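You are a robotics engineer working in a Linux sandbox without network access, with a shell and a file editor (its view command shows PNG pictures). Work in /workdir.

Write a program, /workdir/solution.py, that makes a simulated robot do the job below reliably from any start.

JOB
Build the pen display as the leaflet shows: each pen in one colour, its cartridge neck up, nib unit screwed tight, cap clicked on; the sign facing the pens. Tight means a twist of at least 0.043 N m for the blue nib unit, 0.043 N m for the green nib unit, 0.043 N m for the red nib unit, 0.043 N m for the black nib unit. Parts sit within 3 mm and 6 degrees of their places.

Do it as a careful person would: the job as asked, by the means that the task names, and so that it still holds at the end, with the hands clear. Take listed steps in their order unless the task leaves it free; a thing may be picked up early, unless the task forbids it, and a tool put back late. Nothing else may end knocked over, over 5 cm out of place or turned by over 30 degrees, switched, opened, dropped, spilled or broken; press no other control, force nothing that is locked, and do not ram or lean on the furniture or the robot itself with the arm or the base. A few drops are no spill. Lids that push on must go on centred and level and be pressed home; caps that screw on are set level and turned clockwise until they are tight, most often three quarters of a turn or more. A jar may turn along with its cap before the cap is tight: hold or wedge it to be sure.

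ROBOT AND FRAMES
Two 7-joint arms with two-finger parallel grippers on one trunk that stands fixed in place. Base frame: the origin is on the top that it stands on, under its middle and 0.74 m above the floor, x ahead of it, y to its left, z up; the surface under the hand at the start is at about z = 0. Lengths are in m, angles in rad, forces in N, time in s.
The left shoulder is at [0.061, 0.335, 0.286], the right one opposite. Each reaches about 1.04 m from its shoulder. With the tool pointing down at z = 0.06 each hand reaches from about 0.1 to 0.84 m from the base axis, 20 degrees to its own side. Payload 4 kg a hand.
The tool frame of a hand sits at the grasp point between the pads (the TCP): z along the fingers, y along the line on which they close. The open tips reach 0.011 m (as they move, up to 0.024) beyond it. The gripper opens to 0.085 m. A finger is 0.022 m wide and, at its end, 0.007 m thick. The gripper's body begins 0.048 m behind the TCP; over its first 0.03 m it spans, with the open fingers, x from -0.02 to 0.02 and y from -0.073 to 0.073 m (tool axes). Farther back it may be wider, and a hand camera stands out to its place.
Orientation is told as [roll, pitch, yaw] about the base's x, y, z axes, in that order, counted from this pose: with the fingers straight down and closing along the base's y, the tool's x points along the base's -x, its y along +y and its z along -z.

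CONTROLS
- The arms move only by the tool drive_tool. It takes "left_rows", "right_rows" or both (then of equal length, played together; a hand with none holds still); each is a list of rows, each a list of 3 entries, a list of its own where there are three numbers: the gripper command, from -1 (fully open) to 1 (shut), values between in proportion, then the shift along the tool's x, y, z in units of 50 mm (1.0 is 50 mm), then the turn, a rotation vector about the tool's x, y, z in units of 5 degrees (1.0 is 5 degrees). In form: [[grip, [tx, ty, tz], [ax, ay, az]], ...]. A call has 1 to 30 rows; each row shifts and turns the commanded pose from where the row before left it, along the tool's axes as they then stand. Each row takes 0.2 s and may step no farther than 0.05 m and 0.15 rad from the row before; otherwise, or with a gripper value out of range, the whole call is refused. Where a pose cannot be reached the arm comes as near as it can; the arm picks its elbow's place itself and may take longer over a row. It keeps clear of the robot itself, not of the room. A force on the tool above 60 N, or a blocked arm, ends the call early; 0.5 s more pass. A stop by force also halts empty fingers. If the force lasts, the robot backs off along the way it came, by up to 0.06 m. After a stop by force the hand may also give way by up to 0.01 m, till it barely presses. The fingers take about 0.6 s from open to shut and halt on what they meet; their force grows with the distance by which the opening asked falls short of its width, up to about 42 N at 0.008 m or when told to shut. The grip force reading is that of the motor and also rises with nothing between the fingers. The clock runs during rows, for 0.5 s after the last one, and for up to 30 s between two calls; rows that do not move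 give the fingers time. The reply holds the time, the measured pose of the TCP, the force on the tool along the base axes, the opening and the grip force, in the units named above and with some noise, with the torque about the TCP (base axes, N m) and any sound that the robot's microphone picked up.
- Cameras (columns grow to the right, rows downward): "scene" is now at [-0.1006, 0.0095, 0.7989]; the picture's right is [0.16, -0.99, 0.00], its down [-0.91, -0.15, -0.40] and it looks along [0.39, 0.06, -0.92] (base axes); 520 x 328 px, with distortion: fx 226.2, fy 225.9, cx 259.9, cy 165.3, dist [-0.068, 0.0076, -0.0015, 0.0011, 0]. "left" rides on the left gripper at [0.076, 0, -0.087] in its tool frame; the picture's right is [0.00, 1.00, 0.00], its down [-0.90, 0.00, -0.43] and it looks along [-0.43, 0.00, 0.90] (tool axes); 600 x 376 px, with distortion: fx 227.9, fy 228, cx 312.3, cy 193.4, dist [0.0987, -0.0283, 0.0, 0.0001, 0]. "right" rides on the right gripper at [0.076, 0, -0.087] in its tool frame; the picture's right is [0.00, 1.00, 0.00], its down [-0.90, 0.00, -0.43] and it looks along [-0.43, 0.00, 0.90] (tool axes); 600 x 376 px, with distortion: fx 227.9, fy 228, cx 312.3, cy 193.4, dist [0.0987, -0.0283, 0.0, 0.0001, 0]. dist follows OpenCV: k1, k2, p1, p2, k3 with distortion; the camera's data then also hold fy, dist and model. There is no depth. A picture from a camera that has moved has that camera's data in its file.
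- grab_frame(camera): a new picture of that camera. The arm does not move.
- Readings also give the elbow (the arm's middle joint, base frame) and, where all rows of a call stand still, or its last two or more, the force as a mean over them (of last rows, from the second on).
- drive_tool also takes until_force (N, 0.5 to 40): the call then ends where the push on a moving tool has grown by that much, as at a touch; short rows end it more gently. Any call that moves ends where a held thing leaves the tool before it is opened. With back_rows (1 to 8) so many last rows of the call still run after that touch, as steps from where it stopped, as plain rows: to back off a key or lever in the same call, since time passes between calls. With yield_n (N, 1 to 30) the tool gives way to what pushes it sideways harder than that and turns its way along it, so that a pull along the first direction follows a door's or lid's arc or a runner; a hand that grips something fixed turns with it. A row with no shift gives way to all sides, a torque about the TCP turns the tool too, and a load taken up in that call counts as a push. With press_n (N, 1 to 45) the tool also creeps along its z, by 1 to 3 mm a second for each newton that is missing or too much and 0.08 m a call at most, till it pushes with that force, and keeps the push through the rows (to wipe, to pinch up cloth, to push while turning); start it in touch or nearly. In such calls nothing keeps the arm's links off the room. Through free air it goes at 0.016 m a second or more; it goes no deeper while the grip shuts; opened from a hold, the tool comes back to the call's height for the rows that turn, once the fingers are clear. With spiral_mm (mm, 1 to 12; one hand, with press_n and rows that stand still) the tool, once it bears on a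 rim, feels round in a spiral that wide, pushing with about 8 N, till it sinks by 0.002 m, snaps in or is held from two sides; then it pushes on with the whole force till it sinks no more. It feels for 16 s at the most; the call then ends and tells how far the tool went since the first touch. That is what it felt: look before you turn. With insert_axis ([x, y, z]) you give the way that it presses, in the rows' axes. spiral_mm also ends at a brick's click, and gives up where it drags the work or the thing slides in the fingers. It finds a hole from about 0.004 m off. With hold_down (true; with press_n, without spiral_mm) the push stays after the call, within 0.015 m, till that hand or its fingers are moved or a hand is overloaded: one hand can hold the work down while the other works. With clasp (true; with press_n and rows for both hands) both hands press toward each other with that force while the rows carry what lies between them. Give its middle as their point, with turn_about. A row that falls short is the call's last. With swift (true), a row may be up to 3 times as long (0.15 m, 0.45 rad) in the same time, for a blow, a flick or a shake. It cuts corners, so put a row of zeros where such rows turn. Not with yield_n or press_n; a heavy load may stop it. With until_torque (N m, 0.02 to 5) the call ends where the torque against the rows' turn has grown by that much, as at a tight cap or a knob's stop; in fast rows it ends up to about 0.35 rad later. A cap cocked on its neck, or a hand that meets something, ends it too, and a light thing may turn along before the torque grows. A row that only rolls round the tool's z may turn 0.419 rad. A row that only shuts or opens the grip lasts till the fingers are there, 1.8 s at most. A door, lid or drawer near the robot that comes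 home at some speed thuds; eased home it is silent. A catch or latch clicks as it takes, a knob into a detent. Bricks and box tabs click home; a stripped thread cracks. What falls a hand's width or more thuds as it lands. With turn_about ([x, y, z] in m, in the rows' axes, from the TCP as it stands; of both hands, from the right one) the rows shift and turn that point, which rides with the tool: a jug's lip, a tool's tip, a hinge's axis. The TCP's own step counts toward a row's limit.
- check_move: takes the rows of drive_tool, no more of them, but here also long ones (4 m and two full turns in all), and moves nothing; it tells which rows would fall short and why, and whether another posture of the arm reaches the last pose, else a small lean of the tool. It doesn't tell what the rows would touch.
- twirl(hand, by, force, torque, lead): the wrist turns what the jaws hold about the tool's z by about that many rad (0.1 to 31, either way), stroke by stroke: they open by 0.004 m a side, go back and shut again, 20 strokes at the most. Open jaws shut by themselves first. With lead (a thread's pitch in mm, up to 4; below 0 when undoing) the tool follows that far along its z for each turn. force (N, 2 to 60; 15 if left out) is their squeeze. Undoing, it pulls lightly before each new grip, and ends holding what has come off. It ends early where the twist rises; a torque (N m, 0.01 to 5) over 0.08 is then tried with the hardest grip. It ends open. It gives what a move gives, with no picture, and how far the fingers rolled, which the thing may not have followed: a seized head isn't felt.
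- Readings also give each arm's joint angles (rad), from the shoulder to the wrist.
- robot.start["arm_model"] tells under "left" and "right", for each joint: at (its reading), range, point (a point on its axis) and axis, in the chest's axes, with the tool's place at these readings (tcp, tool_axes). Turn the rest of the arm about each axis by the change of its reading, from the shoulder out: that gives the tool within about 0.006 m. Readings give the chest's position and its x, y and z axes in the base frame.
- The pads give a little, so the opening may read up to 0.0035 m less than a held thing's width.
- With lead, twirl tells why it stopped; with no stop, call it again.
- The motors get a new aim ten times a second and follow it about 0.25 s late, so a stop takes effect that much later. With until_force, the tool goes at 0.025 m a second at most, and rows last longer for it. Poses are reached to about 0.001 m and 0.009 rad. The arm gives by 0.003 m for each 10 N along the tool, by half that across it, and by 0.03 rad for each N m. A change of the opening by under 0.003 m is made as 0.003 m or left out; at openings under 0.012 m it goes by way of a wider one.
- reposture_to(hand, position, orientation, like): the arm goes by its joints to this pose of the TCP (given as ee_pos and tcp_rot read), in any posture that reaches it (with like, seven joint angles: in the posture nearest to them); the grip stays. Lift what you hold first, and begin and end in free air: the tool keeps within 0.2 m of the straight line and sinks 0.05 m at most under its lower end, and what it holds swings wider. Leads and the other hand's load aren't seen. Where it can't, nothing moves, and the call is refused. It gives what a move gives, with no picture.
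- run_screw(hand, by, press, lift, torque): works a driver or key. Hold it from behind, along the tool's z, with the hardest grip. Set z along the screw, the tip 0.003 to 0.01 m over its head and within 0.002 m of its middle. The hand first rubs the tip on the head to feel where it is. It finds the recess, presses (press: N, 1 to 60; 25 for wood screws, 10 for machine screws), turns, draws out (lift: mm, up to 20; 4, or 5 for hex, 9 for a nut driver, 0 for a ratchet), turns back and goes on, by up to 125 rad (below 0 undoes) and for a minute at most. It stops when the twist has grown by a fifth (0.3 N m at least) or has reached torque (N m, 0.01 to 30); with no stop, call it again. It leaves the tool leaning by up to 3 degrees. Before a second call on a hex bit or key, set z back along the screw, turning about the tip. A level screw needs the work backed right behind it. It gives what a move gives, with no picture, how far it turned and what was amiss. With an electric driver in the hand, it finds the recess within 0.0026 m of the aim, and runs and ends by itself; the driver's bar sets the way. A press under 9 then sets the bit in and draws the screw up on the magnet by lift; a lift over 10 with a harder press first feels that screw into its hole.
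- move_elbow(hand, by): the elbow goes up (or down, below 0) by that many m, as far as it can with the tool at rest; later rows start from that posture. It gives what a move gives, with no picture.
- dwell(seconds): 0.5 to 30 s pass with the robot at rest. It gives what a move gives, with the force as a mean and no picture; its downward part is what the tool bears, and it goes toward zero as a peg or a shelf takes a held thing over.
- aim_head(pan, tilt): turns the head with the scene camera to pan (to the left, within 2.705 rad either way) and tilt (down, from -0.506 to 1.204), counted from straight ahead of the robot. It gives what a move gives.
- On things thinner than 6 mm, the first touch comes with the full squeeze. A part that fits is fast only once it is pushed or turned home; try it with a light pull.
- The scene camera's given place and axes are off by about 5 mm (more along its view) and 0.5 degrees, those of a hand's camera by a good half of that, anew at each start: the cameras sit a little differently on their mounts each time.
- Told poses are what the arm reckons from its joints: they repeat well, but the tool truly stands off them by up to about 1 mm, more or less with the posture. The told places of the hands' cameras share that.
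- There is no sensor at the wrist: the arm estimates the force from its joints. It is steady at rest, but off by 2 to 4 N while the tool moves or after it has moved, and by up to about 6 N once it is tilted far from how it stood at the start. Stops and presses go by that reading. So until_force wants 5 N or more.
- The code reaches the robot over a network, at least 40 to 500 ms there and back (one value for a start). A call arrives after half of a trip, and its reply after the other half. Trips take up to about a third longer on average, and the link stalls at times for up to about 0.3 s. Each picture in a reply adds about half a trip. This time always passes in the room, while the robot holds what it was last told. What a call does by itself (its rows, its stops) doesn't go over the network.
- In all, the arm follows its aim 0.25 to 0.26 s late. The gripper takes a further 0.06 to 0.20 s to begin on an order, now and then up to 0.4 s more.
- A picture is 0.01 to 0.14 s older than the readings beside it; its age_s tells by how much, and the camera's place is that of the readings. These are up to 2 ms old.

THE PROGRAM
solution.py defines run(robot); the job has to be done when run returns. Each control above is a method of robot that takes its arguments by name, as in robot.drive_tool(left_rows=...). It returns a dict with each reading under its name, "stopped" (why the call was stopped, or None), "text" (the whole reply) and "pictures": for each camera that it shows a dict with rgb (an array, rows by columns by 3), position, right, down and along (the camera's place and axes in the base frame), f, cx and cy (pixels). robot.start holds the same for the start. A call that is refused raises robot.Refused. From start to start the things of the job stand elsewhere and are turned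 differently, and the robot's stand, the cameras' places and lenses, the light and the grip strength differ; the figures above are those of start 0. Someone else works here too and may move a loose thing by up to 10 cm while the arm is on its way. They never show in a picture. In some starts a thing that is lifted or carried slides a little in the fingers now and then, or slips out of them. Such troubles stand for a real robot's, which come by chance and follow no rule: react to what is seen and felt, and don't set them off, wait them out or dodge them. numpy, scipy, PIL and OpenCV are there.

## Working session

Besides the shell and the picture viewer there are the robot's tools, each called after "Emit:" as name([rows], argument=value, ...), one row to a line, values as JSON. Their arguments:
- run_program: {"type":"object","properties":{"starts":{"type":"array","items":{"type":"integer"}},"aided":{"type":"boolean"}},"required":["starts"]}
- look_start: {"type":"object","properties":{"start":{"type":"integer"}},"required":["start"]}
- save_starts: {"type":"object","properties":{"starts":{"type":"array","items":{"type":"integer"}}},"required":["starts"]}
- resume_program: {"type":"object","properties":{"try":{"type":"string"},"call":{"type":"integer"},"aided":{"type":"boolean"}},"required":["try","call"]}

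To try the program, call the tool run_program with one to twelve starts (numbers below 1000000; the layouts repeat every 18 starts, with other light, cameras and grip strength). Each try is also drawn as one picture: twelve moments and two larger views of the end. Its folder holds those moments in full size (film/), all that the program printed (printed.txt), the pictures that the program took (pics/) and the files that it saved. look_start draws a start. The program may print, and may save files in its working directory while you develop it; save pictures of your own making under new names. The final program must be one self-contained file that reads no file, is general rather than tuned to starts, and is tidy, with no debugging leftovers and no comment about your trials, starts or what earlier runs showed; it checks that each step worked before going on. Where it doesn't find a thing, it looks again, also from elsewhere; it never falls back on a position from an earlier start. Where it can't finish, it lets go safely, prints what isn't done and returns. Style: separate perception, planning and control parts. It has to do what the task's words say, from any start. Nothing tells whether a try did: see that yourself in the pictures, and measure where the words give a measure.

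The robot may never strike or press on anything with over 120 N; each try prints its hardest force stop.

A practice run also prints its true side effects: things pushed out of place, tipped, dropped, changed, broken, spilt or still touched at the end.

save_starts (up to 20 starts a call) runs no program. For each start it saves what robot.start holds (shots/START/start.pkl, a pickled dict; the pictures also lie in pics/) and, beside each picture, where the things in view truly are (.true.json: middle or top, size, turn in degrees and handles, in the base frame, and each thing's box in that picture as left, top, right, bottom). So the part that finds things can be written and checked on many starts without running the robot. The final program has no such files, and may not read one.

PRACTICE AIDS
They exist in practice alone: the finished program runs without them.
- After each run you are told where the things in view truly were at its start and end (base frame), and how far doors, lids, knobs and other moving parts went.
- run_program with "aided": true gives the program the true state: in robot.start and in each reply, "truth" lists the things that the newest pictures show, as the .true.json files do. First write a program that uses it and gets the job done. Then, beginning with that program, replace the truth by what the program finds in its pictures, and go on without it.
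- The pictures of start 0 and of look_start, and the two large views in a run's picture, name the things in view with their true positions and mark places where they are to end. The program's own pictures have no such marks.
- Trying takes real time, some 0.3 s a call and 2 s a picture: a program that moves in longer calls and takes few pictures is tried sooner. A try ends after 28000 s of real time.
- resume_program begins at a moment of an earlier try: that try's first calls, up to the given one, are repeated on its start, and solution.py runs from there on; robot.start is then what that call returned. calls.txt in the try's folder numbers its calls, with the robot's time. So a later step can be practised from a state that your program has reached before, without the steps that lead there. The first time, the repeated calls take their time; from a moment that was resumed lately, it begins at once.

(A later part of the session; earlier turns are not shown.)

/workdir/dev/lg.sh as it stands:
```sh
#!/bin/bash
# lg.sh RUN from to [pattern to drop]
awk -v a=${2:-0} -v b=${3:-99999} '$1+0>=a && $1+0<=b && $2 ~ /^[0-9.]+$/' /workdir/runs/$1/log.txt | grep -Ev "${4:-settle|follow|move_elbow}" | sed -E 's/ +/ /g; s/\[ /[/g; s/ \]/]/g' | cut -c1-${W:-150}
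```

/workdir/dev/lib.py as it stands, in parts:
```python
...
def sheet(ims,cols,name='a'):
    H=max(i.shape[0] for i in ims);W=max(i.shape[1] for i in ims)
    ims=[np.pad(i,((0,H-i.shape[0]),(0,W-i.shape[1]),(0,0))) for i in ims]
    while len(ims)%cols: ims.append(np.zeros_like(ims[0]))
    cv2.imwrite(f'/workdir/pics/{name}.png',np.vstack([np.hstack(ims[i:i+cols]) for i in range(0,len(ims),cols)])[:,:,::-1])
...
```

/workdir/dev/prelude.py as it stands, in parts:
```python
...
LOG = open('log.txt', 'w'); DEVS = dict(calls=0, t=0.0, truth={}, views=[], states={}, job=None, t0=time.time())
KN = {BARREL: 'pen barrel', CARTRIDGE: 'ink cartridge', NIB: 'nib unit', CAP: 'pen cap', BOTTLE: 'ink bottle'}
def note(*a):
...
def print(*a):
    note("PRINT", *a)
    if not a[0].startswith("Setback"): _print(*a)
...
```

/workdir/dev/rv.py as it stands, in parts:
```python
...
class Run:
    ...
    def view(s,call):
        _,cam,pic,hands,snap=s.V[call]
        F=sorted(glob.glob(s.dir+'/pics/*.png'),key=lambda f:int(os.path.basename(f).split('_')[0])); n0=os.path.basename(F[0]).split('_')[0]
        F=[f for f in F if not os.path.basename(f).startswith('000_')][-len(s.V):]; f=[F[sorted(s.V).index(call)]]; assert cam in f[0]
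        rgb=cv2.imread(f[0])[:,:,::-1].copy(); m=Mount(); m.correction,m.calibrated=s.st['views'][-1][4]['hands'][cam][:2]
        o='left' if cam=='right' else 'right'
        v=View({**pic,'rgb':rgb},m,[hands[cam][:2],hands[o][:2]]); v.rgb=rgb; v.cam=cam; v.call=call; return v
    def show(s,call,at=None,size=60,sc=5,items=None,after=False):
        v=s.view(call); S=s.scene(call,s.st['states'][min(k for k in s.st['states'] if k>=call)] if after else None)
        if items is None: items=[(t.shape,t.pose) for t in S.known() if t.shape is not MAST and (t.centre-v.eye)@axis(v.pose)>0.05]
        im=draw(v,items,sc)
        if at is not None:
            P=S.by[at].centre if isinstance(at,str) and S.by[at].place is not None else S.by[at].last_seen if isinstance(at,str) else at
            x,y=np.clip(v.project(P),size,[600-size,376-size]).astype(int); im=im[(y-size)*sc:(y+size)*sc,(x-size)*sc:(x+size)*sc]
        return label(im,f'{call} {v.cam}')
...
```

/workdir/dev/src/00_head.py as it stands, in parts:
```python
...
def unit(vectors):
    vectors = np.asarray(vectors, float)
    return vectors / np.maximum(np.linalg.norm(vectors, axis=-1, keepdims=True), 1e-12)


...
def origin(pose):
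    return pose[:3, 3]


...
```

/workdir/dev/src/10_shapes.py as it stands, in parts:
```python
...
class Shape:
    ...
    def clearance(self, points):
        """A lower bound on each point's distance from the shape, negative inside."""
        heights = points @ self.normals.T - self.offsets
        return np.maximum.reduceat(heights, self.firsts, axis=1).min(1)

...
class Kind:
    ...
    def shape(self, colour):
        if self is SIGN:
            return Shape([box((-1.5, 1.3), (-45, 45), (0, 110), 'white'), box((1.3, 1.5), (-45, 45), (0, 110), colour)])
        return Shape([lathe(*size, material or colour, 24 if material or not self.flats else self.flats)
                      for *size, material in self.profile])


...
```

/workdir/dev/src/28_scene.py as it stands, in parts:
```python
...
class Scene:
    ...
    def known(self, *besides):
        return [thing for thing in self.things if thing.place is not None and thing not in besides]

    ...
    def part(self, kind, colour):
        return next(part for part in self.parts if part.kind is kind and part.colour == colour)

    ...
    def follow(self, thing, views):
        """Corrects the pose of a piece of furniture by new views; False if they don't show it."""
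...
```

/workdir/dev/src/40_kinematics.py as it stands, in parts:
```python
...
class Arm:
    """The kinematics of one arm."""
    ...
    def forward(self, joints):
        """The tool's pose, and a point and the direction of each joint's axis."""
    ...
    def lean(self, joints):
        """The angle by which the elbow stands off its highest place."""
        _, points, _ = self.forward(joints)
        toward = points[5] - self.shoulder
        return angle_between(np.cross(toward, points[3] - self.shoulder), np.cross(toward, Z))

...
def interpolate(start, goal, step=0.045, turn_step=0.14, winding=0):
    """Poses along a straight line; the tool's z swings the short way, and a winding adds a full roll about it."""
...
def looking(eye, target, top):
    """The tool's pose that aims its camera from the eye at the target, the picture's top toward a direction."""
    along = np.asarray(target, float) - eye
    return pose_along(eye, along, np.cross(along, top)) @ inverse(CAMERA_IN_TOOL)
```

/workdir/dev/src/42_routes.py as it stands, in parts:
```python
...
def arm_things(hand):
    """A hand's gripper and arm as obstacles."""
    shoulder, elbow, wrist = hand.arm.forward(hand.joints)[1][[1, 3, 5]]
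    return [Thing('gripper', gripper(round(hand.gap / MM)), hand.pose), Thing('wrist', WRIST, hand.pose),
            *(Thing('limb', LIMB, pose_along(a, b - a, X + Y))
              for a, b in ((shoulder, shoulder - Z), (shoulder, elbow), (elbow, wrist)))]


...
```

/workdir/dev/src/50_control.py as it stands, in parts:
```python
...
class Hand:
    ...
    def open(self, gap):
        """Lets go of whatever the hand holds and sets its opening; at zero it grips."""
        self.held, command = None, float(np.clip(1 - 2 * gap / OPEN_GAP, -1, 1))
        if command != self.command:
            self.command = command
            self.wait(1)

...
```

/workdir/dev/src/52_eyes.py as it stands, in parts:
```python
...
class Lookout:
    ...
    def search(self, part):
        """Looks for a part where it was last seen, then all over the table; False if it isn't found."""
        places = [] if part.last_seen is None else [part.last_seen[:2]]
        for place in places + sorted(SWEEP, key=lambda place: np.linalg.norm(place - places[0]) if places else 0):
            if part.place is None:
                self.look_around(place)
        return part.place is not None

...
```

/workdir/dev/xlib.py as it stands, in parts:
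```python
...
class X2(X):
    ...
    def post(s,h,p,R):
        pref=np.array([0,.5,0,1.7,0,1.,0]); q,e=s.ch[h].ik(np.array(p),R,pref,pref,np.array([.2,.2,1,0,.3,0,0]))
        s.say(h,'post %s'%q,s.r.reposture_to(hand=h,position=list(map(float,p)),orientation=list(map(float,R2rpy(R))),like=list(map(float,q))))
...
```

```bash
cd /workdir/dev; export OMP_NUM_THREADS=1 OPENBLAS_NUM_THREADS=1; cat >> /tmp/t13.py <<'E'
    for away in(.16,.18):
      for top in (X,X+Z):
        goal=looking(target+unit([0,-hand.side,1])*(part.shape.high[1]+away),target,top); post=v.arm.follow(v.joints,interpolate(v.pose,goal))
        if post:
          pts=v.arm.forward(post[-1])[1]; fa=np.linspace(pts[3],pts[5],6); print('FA',away,origin(goal),pts[3],pts[5],post[-1],[(t.name,round(c,3)) for t in S.known()+arm_things(hand) if (c:=clearance(fa,[t],.1))<.1])
E
python /tmp/t13.py | grep FA
```

```text
FA 0.16 [ 0.3  -0.02  0.32] [0.   0.05 0.46] [ 0.17 -0.21  0.51] [-1.43 -1.13 -0.62  2.41 -1.45  2.02  0.54] [('mast', np.float64(0.028))]
FA 0.18 [ 0.3  -0.03  0.33] [0.01 0.04 0.48] [ 0.17 -0.23  0.53] [-1.44 -1.08 -0.58  2.39 -1.39  2.02  0.58] [('mast', np.float64(0.03))]
FA 0.16 [0.3  0.02 0.32] [ 0.   -0.05  0.46] [0.17 0.21 0.51] [-1.43 -1.13 -0.62  2.41 -1.45  2.02  0.54] [('mast', np.float64(0.028))]
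FA 0.18 [0.3  0.03 0.33] [ 0.01 -0.04  0.48] [0.17 0.23 0.53] [-1.44 -1.08 -0.58  2.39 -1.39  2.02  0.58] [('mast', np.float64(0.03))]
```

```bash
cd /workdir/dev; export OMP_NUM_THREADS=1 OPENBLAS_NUM_THREADS=1; cat > /tmp/t14.py <<'E'
exec(open('/workdir/dev/rv.py').read().split("if __name__")[0])
r=Run('019_start25'); A={n:Arm(r.st['model']['arm_model'][n],np.array(r.st['model']['chest position'])) for n in('left','right')}
print(A['left'].low,A['left'].high)
for c in sorted(r.V):
    if c>335:
        h=r.V[c][3]; print(c,r.V[c][1][0],'L',h['left'][2],origin(h['left'][0]),'%.2f'%A['left'].lean(h['left'][2]),'R',h['right'][2][[0,1,2,4]],'%.2f'%A['right'].lean(h['right'][2]))
for s in (18,22,23,25,26,31,32,35):
    r=Run(f'019_start{s}')
    print(s,*[(n[0],np.percentile([abs(v[3][n][2][2]) for v in r.V.values()],[50,90,100]),np.percentile([A[n].lean(v[3][n][2]) for v in r.V.values()],[50,90,100])) for n in A])
E
python /tmp/t14.py | sed -E 's/ +/ /g; s/array//g'; W=250 ./lg.sh 019_start25 395 441 "follow|settle"|grep '!'
```

```text
[-3.05 -2.2 -3.05 0.03 -3.05 -2.04 -3.05] [3.05 2.2 3.05 2.53 3.05 2.04 3.05]
339 r L [ 0.09 0.03 -0.11 2.11 -0.92 1.05 -1.26] [0.33 0.06 0.32] 0.01 R [ 0.95 -0.24 0.1 -0.73] 0.04
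345 l L [ 0.89 0.8 -0.1 0.97 0.1 1.38 -1.98] [ 0.43 -0.15 0.21] 0.10 R [ 0.53 -0.09 1.28 0.08] 0.12
357 l L [ 0.84 0.31 -0.07 2.01 0.03 0.84 -1.98] [0.28 0.06 0.17] 0.03 R [ 0.53 -0.09 1.28 0.09] 0.12
371 r L [ 0.16 0.03 -0.03 2.12 -0.92 1.05 0.31] [0.33 0.06 0.32] 0.00 R [ 0.96 -0.24 0.1 -0.75] 0.04
375 r L [ 0.17 0.03 -0.01 2.12 -0.93 1.06 -1.25] [0.33 0.06 0.32] 0.00 R [ 0.96 -0.24 0.1 -0.75] 0.04
381 l L [ 0.94 0.66 -0.04 1.24 0.06 1.22 -2.03] [ 0.39 -0.12 0.21] 0.04 R [ 0.46 -0.09 1.21 0.09] 0.12
392 r L [ 1.69 0.14 1.67 2.15 -1.01 1.24 0.46] [0.33 0.06 0.32] 0.23 R [ 0.95 -0.24 0.1 -0.73] 0.03
397 r L [ 1.71 0.08 1.64 2.15 -0.98 1.17 -1.15] [0.33 0.06 0.32] 0.15 R [ 0.95 -0.24 0.1 -0.73] 0.03
404 l L [ 1.19 0.72 0.46 1.19 -0.28 1.32 -1.77] [ 0.39 -0.12 0.2 ] 0.31 R [ 0.46 -0.08 1.23 0.07] 0.10
416 l L [ 1.21 0.23 0.5 2.16 -0.15 0.77 -1.67] [0.28 0.11 0.16] 0.12 R [ 0.46 -0.08 1.23 0.07] 0.10
430 r L [ 0.79 0.01 0.61 2.13 -0.92 1.07 0.32] [0.33 0.06 0.32] 0.02 R [ 0.92 -0.25 0.07 -0.76] 0.02
434 r L [ 0.76 0.01 0.58 2.13 -0.93 1.06 -1.26] [0.33 0.06 0.32] 0.01 R [ 0.92 -0.25 0.07 -0.76] 0.02
440 l L [ 1.26 0.47 0.33 1.58 -0.13 1.1 -1.95] [ 0.31 -0.07 0.21] 0.16 R [ 0.41 -0.07 1.18 0.07] 0.09
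18 ('l', ([0.47, 1.32, 1.66]), ([0.08, 0.32, 1.17])) ('r', ([0.4 , 1.27, 1.66]), ([0.07, 0.28, 0.77]))
22 ('l', ([0.53, 1.35, 1.52]), ([0.12, 0.45, 0.48])) ('r', ([0.6 , 1.38, 1.67]), ([0.13, 0.41, 0.8 ]))
23 ('l', ([0.6 , 1.46, 2.85]), ([0.16, 0.39, 1.02])) ('r', ([0.48, 1.41, 2.66]), ([0.11, 0.38, 1.36]))
25 ('l', ([0.44, 1.31, 1.67]), ([0.11, 0.22, 0.35])) ('r', ([0.52, 1.4 , 1.65]), ([0.11, 0.3 , 0.93]))
26 ('l', ([0.37, 1.26, 1.69]), ([0.06, 0.3 , 1.17])) ('r', ([0.38, 0.75, 2.62]), ([0.13, 0.3 , 0.78]))
31 ('l', ([0.38, 1.27, 1.27]), ([0.06, 0.21, 0.44])) ('r', ([0.49, 1.34, 2.1 ]), ([0.11, 0.41, 0.92]))
32 ('l', ([0.39, 1.32, 1.36]), ([0.04, 0.22, 0.45])) ('r', ([0.46, 1.22, 2.68]), ([0.09, 0.33, 0.94]))
35 ('l', ([0.41, 1.17, 1.32]), ([0.07, 0.31, 0.35])) ('r', ([0.68, 1.58, 2.65]), ([0.18, 0.34, 0.79]))
 395 626.2 ! left move_elbow ['left hand out of reach, approached as far as the arm can: row 1']
 402 636.9 ! left move_elbow ['left hand out of reach, approached as far as the arm can: row 1']
 441 694.8 ! left drive_tool [' as the arm can: row 16 (row 16: joint 6, 7 at its end (1 is at the shoulder); short by 0.001 m and 0.105 rad)'] [1.71 1.33 2.06 1.62 -1.27 2.05 -3.06] [0.41 -0.07 1.18 1.72 0.07 1.45 0.25]
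```

```bash
cd /workdir/dev; export OMP_NUM_THREADS=1 OPENBLAS_NUM_THREADS=1; W=170 ./lg.sh 019_start26 1520 1562;  python rv.py 019_start26 "teal sign" 1545 1561 1569
```

```text
1524 2914.7 lowered orange ink bottle [0.73 0.08 -0.86] 25.60
1526 2917.5 == check 6
1539 2937.1 seated purple ink bottle 0.74 [0.46 0.32 0.66] 1.25
1539 2937.1 seated orange ink bottle 0.82 [1.59 -0. -0.47] 0.86
1539 2937.1 == teal sign 1
1546 2952.2 confirm teal sign True at [393.26 230.33 61.84] tilt 0 err [0.26 0.33 0.84] tt 0
1547 2952.2 take teal sign left 0.00 4.00 0.00 17.00
1553 2962.4 shut 2.90 3.00 [0.27 -0.43 0.19]
1554 2964.2 == teal sign 2
1561 2973.6 inspect teal sign 0.20 d[-0.76 -0. 2.53] r[0.01 -1.31 -0.04] at [331.08 37.71 296.59] tilt 45 err [1.08 -1.29 -1.41] tt 45
1561 2973.6 PRINT Setback: the teal sign was not made out in the fingers.
1561 2973.6 == teal sign 3
```

View /workdir/pics/a.png

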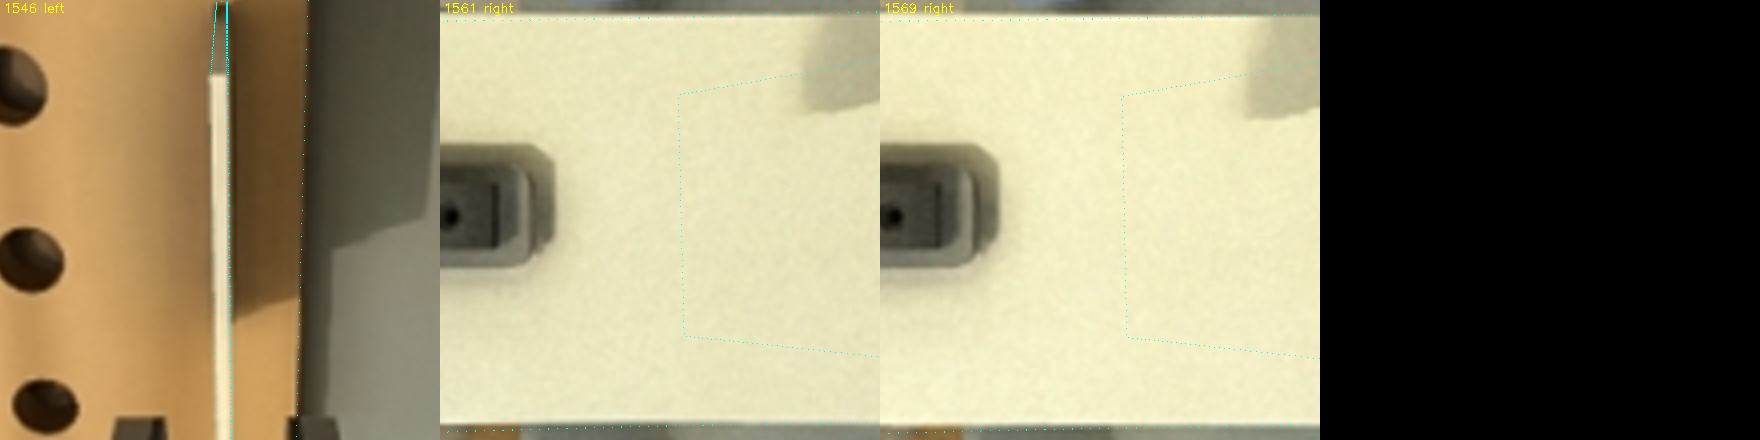

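```bash
cd /workdir/dev; export OMP_NUM_THREADS=1 OPENBLAS_NUM_THREADS=1; cat > /tmp/t12.py <<'E'
exec(open('/workdir/dev/rv.py').read().split("if __name__")[0])
r=Run('019_start26'); v=r.view(1561); im=np.clip(v.image[:,:,::-1],0,255).astype(np.uint8)
print(v.image[200,330], v.image[60,330], v.rgb[200,330],v.rgb[60,330])
sheet([r.show(1561,sc=1),im],2)
E
python /tmp/t12.py
```

```text
[216.87 215.91 209.53] [192.05 189.81 196.75] [233 229 188] [208 202 178]
```

View /workdir/pics/a.png

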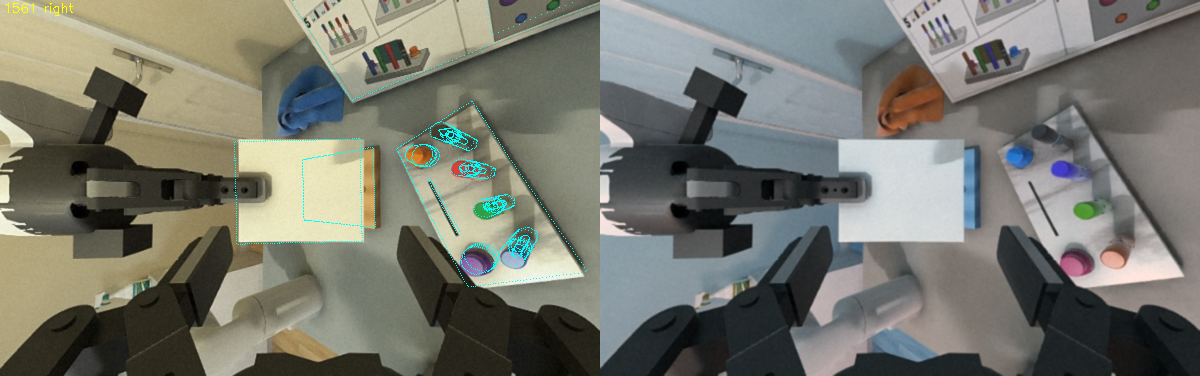

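```bash
cd /workdir/dev; cat > sm.sh <<'E'
#!/bin/bash
# sm.sh RUN : condensed story
awk '$2 ~ /^[0-9.]+$/' /workdir/runs/$1/log.txt | sed -E 's/ +/ /g; s/\[ /[/g; s/ \]/]/g; s/^ //' | python3 -c "
import sys,re
out=[];last=None
for l in sys.stdin:
    w=l.split(); c=w[0]; k=w[2] if len(w)>2 else ''
    def nm(i):
        return w[i][:3]+('.'+{'barrel':'B','cartridge':'c','nib':'N','cap':'C','ink':'I','sign':'S'}.get(w[i+1],'?'))
    if k=='==' and w[3]!='check':
        if nm(3)!=last: out.append('\n'*('cartridge' not in l and 'barrel' not in l and 0)+'|'+c+' '+nm(3))
        last=nm(3)
    elif k=='take': out.append('T'+('' if nm(3)==last else '('+nm(3)+')')+('' if float(w[-3])>1.5 else '~'+w[-3]))
    elif k=='drag': out.append(('R' if 'True' in w[5:8][:3] and w[[i for i,x in enumerate(w) if x in('left','right')][0]+1]=='True' else 'P')+c)
    elif k=='PRINT': out.append('<'+c+' '+' '.join(w[4:])[:70]+'>')
    elif k=='spiral': out.append('sp')
    elif k=='inspect': out.append('i')
    elif k=='lowered': out.append('l')
    elif k=='corner': out.append('k')
    elif k=='pressed': out.append('p')
    elif k=='twirl': out.append('t')
    elif k=='==': out.append('|chk'); last=None
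    elif k=='!' and 'move_elbow' not in l and 'snap' not in l and 'sank' not in l: out.append('!'+c+' '+' '.join(w[3:])[:${W:-50}]+';')
s=' '.join(out)
s=re.sub(r'(<\d+ ([^>]*)>)( <\d+ \2>)+',r'\1*',s); s=re.sub(r'(?<=[ilTtkp]) (?=[ilTtkp](?: |$))','',s)
s=re.sub(r'\|\d+ \w+\.\w (Til|Tiil|Tilp|Tiilp|Tiiltt+|Tiltt+) (?=\|)','. ',s)
print(s)"
E
chmod +x sm.sh; for s in 18 23 26 31 32; do echo "--- $s"; ./sm.sh 019_start$s | cut -c1-1500; done
```

```text
--- 18
|153 blu.B Til sp . . . |chk . . . |422 red.c Ti <452 the stand had been moved.> il |chk . |571 gre.N Tiiilttt . |749 bla.N P764 <792 the black nib unit called for another approach.> T~0.32 iilttt |chk . |963 blu.C Tiilllllp |1058 bla.C TTiillp |1169 red.C TTiilllp |chk . . |chk |1390 tea.S Tikl |chk <1449 display is built.>
--- 23
|157 red.B Til sp . . . |chk . . . . |chk . |595 blu.N Tiiilttt |692 red.N Tiiil !795 left twirl the grip shut on nothing []; t <796 the red nib unit did not come tight.> |796 gre.N T(bla.C) Tiiilttt |922 red.N R959 R996 R1100 P1196 P1253 P1309 TTiilttt |chk . |1558 gre.C T(pur.I) |1578 blu.C . |1663 red.C T~1.40 iilp |1747 blu.C TTiillllp |chk . . |chk |1978 tea.S Tikkkkl |chk <2046 display is built.>
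--- 26
. |195 bla.B Til sp . . |chk |320 gre.c Till . . |433 red.c Tilllllllllllll <504 the red cartridge did not go in.> iil |chk . |637 blu.N <649 the blue nib unit called for another approach.> Tiilttt |734 red.N TTiilttt |842 bla.N <851 the black nib unit called for another approach.> R870 Tiilttt |chk |989 bla.C Tiillp |1071 red.C Tiillp . |1235 blu.C T~0.57 iilllp |chk |1344 pur.I TTiil |1434 ora.I TTiil |chk |1539 tea.S Ti <1561 the teal sign was not made out in the fingers.> i <1569 the teal sign was not made out in the fingers.> i <1577 the teal sign was not made out in the fingers.> i <1585 the teal sign was not made out in the fingers.> i <1593 the teal sign was not made out in the fingers.> i <1601 the teal sign was not made out in the fingers.> i <1609 the teal sign was not made out in the fingers.> i <1617 the teal sign was not made out in the fingers.> i <1625 the teal sign was not made out in the fingers.> i <1633 the teal sign was not made out in the fingers.> i <1641 the teal sign was not made out in the fingers.> i <1649 the teal sign was not made out in the fingers.> i <1657 the teal sign was not made out in the fingers.> i <1665 the teal sign was not made out in the fingers.> i <1673 the teal sign was not made out in the fingers.> i <1681 the teal sign was not made out in the fingers.> i <1689 the teal sign was not made out in the fingers.> i <1697 the teal sign was not made out in the fingers.> i <1705 the teal sign was not made out in the fingers.> i <1713 the
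--- 31
. . . |267 gre.B Til sp |chk . . . . |chk . . |651 gre.N T~1.32 iilttt |731 bla.N R749 Ti <816 the black nib unit could not be looked at.>* <897 done: blue nib unit, green nib unit, red nib unit, black nib unit, blu>
--- 32
. . . . |chk . . . . |chk . |560 blu.N Tiillttt . |725 bla.N P743 Tiilttt |chk . . . . |chk . . |chk |1316 tea.S Tikl |chk <1373 display is built.>
```

```bash
cd /workdir/dev; W=200 ./lg.sh 019_start23 740 797 "follow|move_elbow"; W=200 ./lg.sh 019_start23 930 1380 | grep -E "drag|confirm red|take" | cut -c1-150; echo; W=170 ./lg.sh 019_start26 445 470 "follow|move_elbow"; W=170 ./lg.sh 019_start26 504 535
```

```text
 741 1293.2 == red nib unit 3
 751 1307.4 inspect red nib unit 0.69 d[-0.39 -0.19 0.92] r[0.04 0.54 0.01] at [329.74 17.38 277.23] tilt 45
 755 1312.1 inspect2 0.63 d[-0. -2.05 -0.01] r[1.41 0. -0.] d[0.62 0. -0.07] r[0. -0.12 0.02]
 761 1319.8 barrel 0.77 [-0.73 -0.41 0.02]
 761 1319.8 hover left [-0.27 0.77 0.47]
 761 1319.8 own view 0.83 [-1.17 3.58] d[-2.67 -0.78 -0.09] r[1.82 -3.08 0.02]
 767 1327.6 inspect red nib unit 0.65 d[-2.22 -0.32 0.07] r[0.05 -0.27 0.02] at [327.1 17.74 278.28] tilt 45
 771 1332.3 inspect2 0.65 d[0. -1.83 -0.01] r[1.15 0. 0.] d[0.7 0. -0.16] r[-0. -0.13 0.01]
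 777 1339.8 barrel 0.72 [-0.98 -0.43 0.01]
 777 1339.8 hover left [0.01 0.1 -0.08]
 777 1339.8 own view 0.83 [-1.62 2.08] d[-1.56 -1.07 -0.05] r[1.65 -1.07 0.01]
 778 1341.2 settle [0.14 0.49 0.05] [0.28 0.23 0.35]
 779 1342.0 settle [-0.26 -0.61 0.15] [-0.25 -0.21 -0.16]
 780 1343.0 settle [0.04 0.39 0.05] [-0.25 -0.21 -0.16]
 781 1343.8 settle [-0.06 -0.81 -0.25] [0.4 0.26 -0.16]
 782 1346.5 lowered red nib unit [0. 0. 0.] [-0.36 -0.91 9.75]
 784 1349.2 == red nib unit 4
 788 1351.5 barrel 0.71 [-0.7 -0.44 -0.]
 788 1351.5 hover left [0.26 0.05 -0.2]
 790 1353.8 settle [0.08 -0.17 -0.22] [0.07 -0.05 0.24]
 791 1354.6 settle [0.28 0.53 0.08] [0.15 0.03 0.13]
 792 1355.6 settle [-0.62 -0.87 -0.12] [0.15 0.03 -0.39]
 793 1356.5 settle [0.58 0.13 0.98] [-0.42 0.04 0.13]
 795 1409.6 ! left twirl the grip shut on nothing []
 795 1409.6 twirl 11.69 the grip shut on nothing 0.00 [-0.12 0.23 3.89]
 796 1411.0 PRINT Setback: the red nib unit did not come tight.
 796 1411.0 == green nib unit 1
 953 1749.6 confirm red nib unit 0.61 True at [299.42 -70.05 36.55] tilt 101
 959 1769.2 drag red nib unit right True 5.14 [-7.69 9.21 0.] True [0.63 0.6 2.12]
 990 1830.2 confirm red nib unit 0.61 True at [299.78 -69.75 36.66] tilt 99
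 996 1847.9 drag red nib unit right True 5.90 [-7.87 9.06 0.] True [0.07 0.11 2.47]
1094 2020.6 confirm red nib unit 0.62 True at [296.67 -68.4 36.41] tilt 99
1100 2052.1 drag red nib unit right True 7.79 [-9.94 6.72 0.] False [0.02 -0.77 3.53]
1190 2215.9 confirm red nib unit 0.63 True at [296.16 -68.18 35.51] tilt 100
1196 2250.3 drag red nib unit right False 7.94 [-15.67 3.26 0.] False [-0.4 -0.88 0.31]
1247 2344.3 confirm red nib unit 0.66 True at [277.1 -67.28 34.76] tilt 103
1253 2371.4 drag red nib unit right False 6.59 [-8. -0.26 0.] False [0.09 -0.28 -0.17]
1303 2462.2 confirm red nib unit 0.63 True at [268.36 -66.81 35.45] tilt 99
1309 2483.9 drag red nib unit right False 5.48 [-7.9 1.26 0.] False [-0.47 -1.12 0.14]
1359 2556.9 confirm red nib unit 0.63 True at [255.51 -66.38 35.69] tilt 99
1360 2556.9 take red nib unit right 12.17 1.96 10.07 28.00

 445 743.2 shut 6.70 6.80 [-0.47 -0.42 -0.52]
 446 745.0 == red cartridge 2
 452 753.6 inspect red cartridge 0.79 d[0.18 -0.18 1.61] r[0.05 -1.42 -0.02] at [323.26 24.39 283.3] tilt 45 err [0.26 -1.61 -0.7] tt 46
 456 758.9 inspect2 0.75 d[0. 1.41 0.] r[-0. -0. 0.] d[0.2 -1.84 -0.2] r[1.54 0.13 -0.03]
 462 768.1 barrel 0.89 [-0.5 -0.55 -0.01]
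 462 768.1 hover left [-4.66 -0.63 -0.24]
 462 768.1 own view 0.80 [2.72 0.34] d[-0.25 2.15 -0.1] r[-1.06 2.01 0.05]
 463 771.0 settle [0.09 -0.18 1.03] [-0.53 0.12 0.11]
 464 772.0 settle [-0.91 0.32 -1.27] [0.36 0.07 0.07]
 465 773.0 settle [0.99 -0.08 -0.17] [-0.12 0.17 0.02]
 466 774.0 settle [0.09 0.12 -0.17] [-0.22 0.13 0.02]
 467 776.1 lowered red cartridge [0. 0. 0.] [0.19 -0.78 56.53]
 470 779.9 lowered red cartridge [1.2 0. 0.] [1.29 0.22 57.93]
 504 824.1 PRINT Setback: the red cartridge did not go in.
 504 824.1 == red cartridge 3
 510 833.9 inspect red cartridge 0.79 d[12.81 -0.22 -3.11] r[0.05 10.59 0.01] at [330.56 27.27 285.43] tilt 48 err [0.56 -0.73 -1.57] tt 49
 514 839.2 inspect2 0.73 d[-0.01 -0.11 -0.01] r[1.13 0. -0.44] d[0.46 0. -0.88] r[0.14 0.22 0.36]
 520 846.9 barrel 0.98 [0.01 -0.3 -0.04]
 520 846.9 hover left [0.03 0.29 0.27]
 520 846.9 own view 0.83 [0.19 3.56] d[-2.81 0.13 0.11] r[0.06 0.01 -0.01]
 526 856.9 inspect red cartridge 0.79 d[0.07 -0.22 -0.53] r[0.05 -0.02 -0.03] at [317.11 24.91 284.7] tilt 49 err [1.11 -1.09 -1.3] tt 49
 530 862.2 inspect2 0.80 d[-0.01 0.13 -0.02] r[1.18 0. -0.46] d[0.48 0. -0.94] r[0.16 0.19 0.42]
```

```bash
cd /workdir/runs; python3 - <<'E'
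import glob,re,collections
H=collections.defaultdict(list)
for f in sorted(glob.glob('016_*/log.txt')+glob.glob('019_*/log.txt')):
    L=open(f).read().split('\n')
    for i,l in enumerate(L):
        m=re.match(r' *(\d+) +[\d.]+ lowered \w+ (barrel|cartridge|nib unit|cap|ink bottle) .*\[([^\]]*)\]',l)
        if m:
            h=float(m.group(3).split()[2]); nxt=[x for x in L[i+1:i+2] if 'lowered' in x or 'spiral' in x or '!' in x]
            tw=''
            if m.group(2)=='nib unit' and not nxt:
                t=[x.split()[3] for x in L[i+1:i+22] if ' twirl ' in x and '!' not in x]; tw=sum(map(float,t))
                H['nibfinal'].append((round(h,1),round(tw,1)))
            H[m.group(2)].append(round(h))
for k,v in H.items(): print(k,sorted(collections.Counter(v).items()) if k!='nibfinal' else sorted(v))
E
```

```text
barrel [(-1, 6), (0, 15), (1, 29), (2, 8), (19, 10), (20, 12), (21, 2), (22, 4)]
cartridge [(-3, 1), (-2, 1), (-1, 5), (0, 5), (1, 12), (2, 17), (3, 5), (4, 6), (12, 1), (49, 2), (50, 1), (52, 3), (53, 3), (57, 1), (58, 10), (60, 5), (61, 3)]
nibfinal [(3.4, 19.4), (4.7, 18.9), (5.0, 19.5), (5.1, 18.9), (5.3, 18.7), (5.3, 19.2), (5.4, 18.9), (5.6, 19.0), (5.6, 19.2), (5.6, 19.3), (5.7, 18.7), (5.8, 18.8), (5.9, 19.1), (5.9, 19.2), (5.9, 20.6), (6.0, 18.9), (6.0, 18.9), (6.0, 19.3), (6.1, 18.9), (6.1, 19.2), (6.2, 19.0), (6.3, 19.1), (6.3, 19.1), (6.3, 19.1), (6.3, 20.4), (6.5, 19.0), (6.5, 19.4), (6.6, 20.9), (6.7, 19.0), (6.7, 19.1), (6.9, 18.9), (6.9, 19.7), (7.0, 18.8), (7.2, 18.9), (7.3, 19.2), (7.4, 18.8), (7.4, 18.9), (7.5, 18.9), (7.5, 19.1), (7.8, 18.9), (7.8, 19.3), (7.9, 19.3), (8.1, 18.8), (9.0, 18.8), (9.8, 11.7)]
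nib unit [(3, 1), (5, 6), (6, 19), (7, 12), (8, 6), (9, 1), (10, 1), (11, 1)]
cap [(-1, 2), (0, 5), (1, 14), (2, 8), (3, 3), (15, 2), (16, 10), (17, 4), (18, 6)]
ink bottle [(-2, 1), (-1, 1), (0, 6), (1, 6), (2, 2), (24, 1)]
```

```bash
cd /workdir/runs; python3 - <<'E'
import glob,re,collections
H=collections.defaultdict(list)
for f in sorted(glob.glob('019_*/log.txt')):
    L=[l for l in open(f).read().split('\n') if 'settle' not in l and 'follow' not in l]
    for i,l in enumerate(L):
        m=re.match(r' *(\d+) +[\d.]+ own view (\S+) \[([^\]]*)\] d\[([^\]]*)\]',l)
        if m:
            px=[float(x) for x in m.group(3).split()]; d=[float(x) for x in m.group(4).split()]
            n=L[i+1]; k=re.search(r'(lowered|inspect) \w+ (barrel|cartridge|nib unit|cap|ink bottle)',n)
            if not k: continue
            if k.group(1)=='inspect':
                e=re.search(r'd\[([^\]]*)\]',n).group(1).split(); res=f'RE({float(e[0]):.1f},{float(e[2]):.1f})'
            else:
                c=0
                while 'lowered' in L[i+1+c] or 'spiral' in L[i+1+c]: c+=1
                res='' if c==1 else f'X{c-1}'
            H[k.group(2)].append(f"{f[9:11]}:{d[0]:.1f}/{d[1]:.1f}{res}")
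for k,v in H.items(): print(k,' '.join(v))
E
```

```text
barrel 18:-0.1/-0.8 18:-0.4/0.1 18:-0.6/0.2 18:0.1/0.5 22:-2.0/-0.5RE(4.6,-1.9) 22:-1.6/-0.3 22:0.0/-0.1 22:-0.7/-0.6 22:-0.1/-0.5X1 23:-0.4/0.1X1 23:-0.7/0.3 23:-2.0/-0.5 23:-2.4/0.1 25:-1.1/-0.3 25:-1.7/-0.1 25:-0.6/0.1 25:-1.3/-0.3 26:-2.4/0.9 26:-2.5/-0.1 26:-2.2/-0.0 26:-2.2/0.3 31:-0.9/0.2 31:-2.1/0.1 31:-1.0/0.0 31:-0.8/0.4 32:-0.5/0.4 32:-0.5/0.4 32:-3.3/-0.1 32:-1.5/-0.0 35:-0.4/0.3 35:-0.3/0.6 35:-7.0/0.5RE(-6.1,-1.8) 35:-0.8/0.5 35:-0.2/0.8
cartridge 18:0.5/0.0 18:-0.3/0.4 18:-1.3/-1.7 18:-1.1/0.3 22:-0.5/-0.7 23:-1.8/-0.2 23:-1.6/-0.2 23:-0.3/-0.0 23:-1.1/-0.1 25:-0.2/0.6 25:-1.5/0.0 26:-2.2/-0.2X1 26:-1.3/1.4 26:-1.4/0.7 26:-0.2/2.1X12 26:-2.8/0.1RE(0.1,-0.5) 26:-2.2/0.3 31:-1.8/-0.4 31:-2.1/0.1 31:-0.4/0.5 31:-1.7/-0.3 32:-1.4/-0.6 32:-1.1/-0.1 32:-0.8/-0.2 32:-2.5/-0.3 35:-1.3/-0.7
nib unit 18:-0.8/-0.3 18:-2.0/1.3 18:-1.2/0.6 18:0.3/0.4 23:-0.4/0.9 23:-1.7/-0.9 23:-2.7/-0.8RE(-2.2,0.1) 23:-1.6/-1.1 23:-1.8/-0.8 23:1.0/1.1 26:-1.0/0.4 26:-0.3/0.2 26:0.6/0.7 26:0.8/0.5 31:-0.8/0.7 31:-0.6/0.5 31:-1.2/-0.1 32:-1.6/-0.1 32:-1.7/1.1X1 32:-0.7/0.1 32:-1.5/-0.3
cap 18:0.4/-0.1 18:0.1/0.4X4 18:0.3/-0.3X1 18:1.6/0.3X2 23:0.8/-0.0 23:0.2/-0.2 23:-0.3/-0.1 23:-0.4/-1.3X3 26:0.1/0.8X1 26:-0.9/0.3X1 26:2.1/0.8 26:-0.9/0.3X2 32:0.4/0.0 32:0.1/0.6 32:-0.6/0.4 32:-0.8/-1.4
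ink bottle 18:-1.3/0.0 18:-0.7/0.8 23:-0.1/-0.5 23:-0.9/1.2 26:-0.3/0.2 26:-0.3/0.8 32:-0.7/-1.2 32:-2.0/-1.5
```

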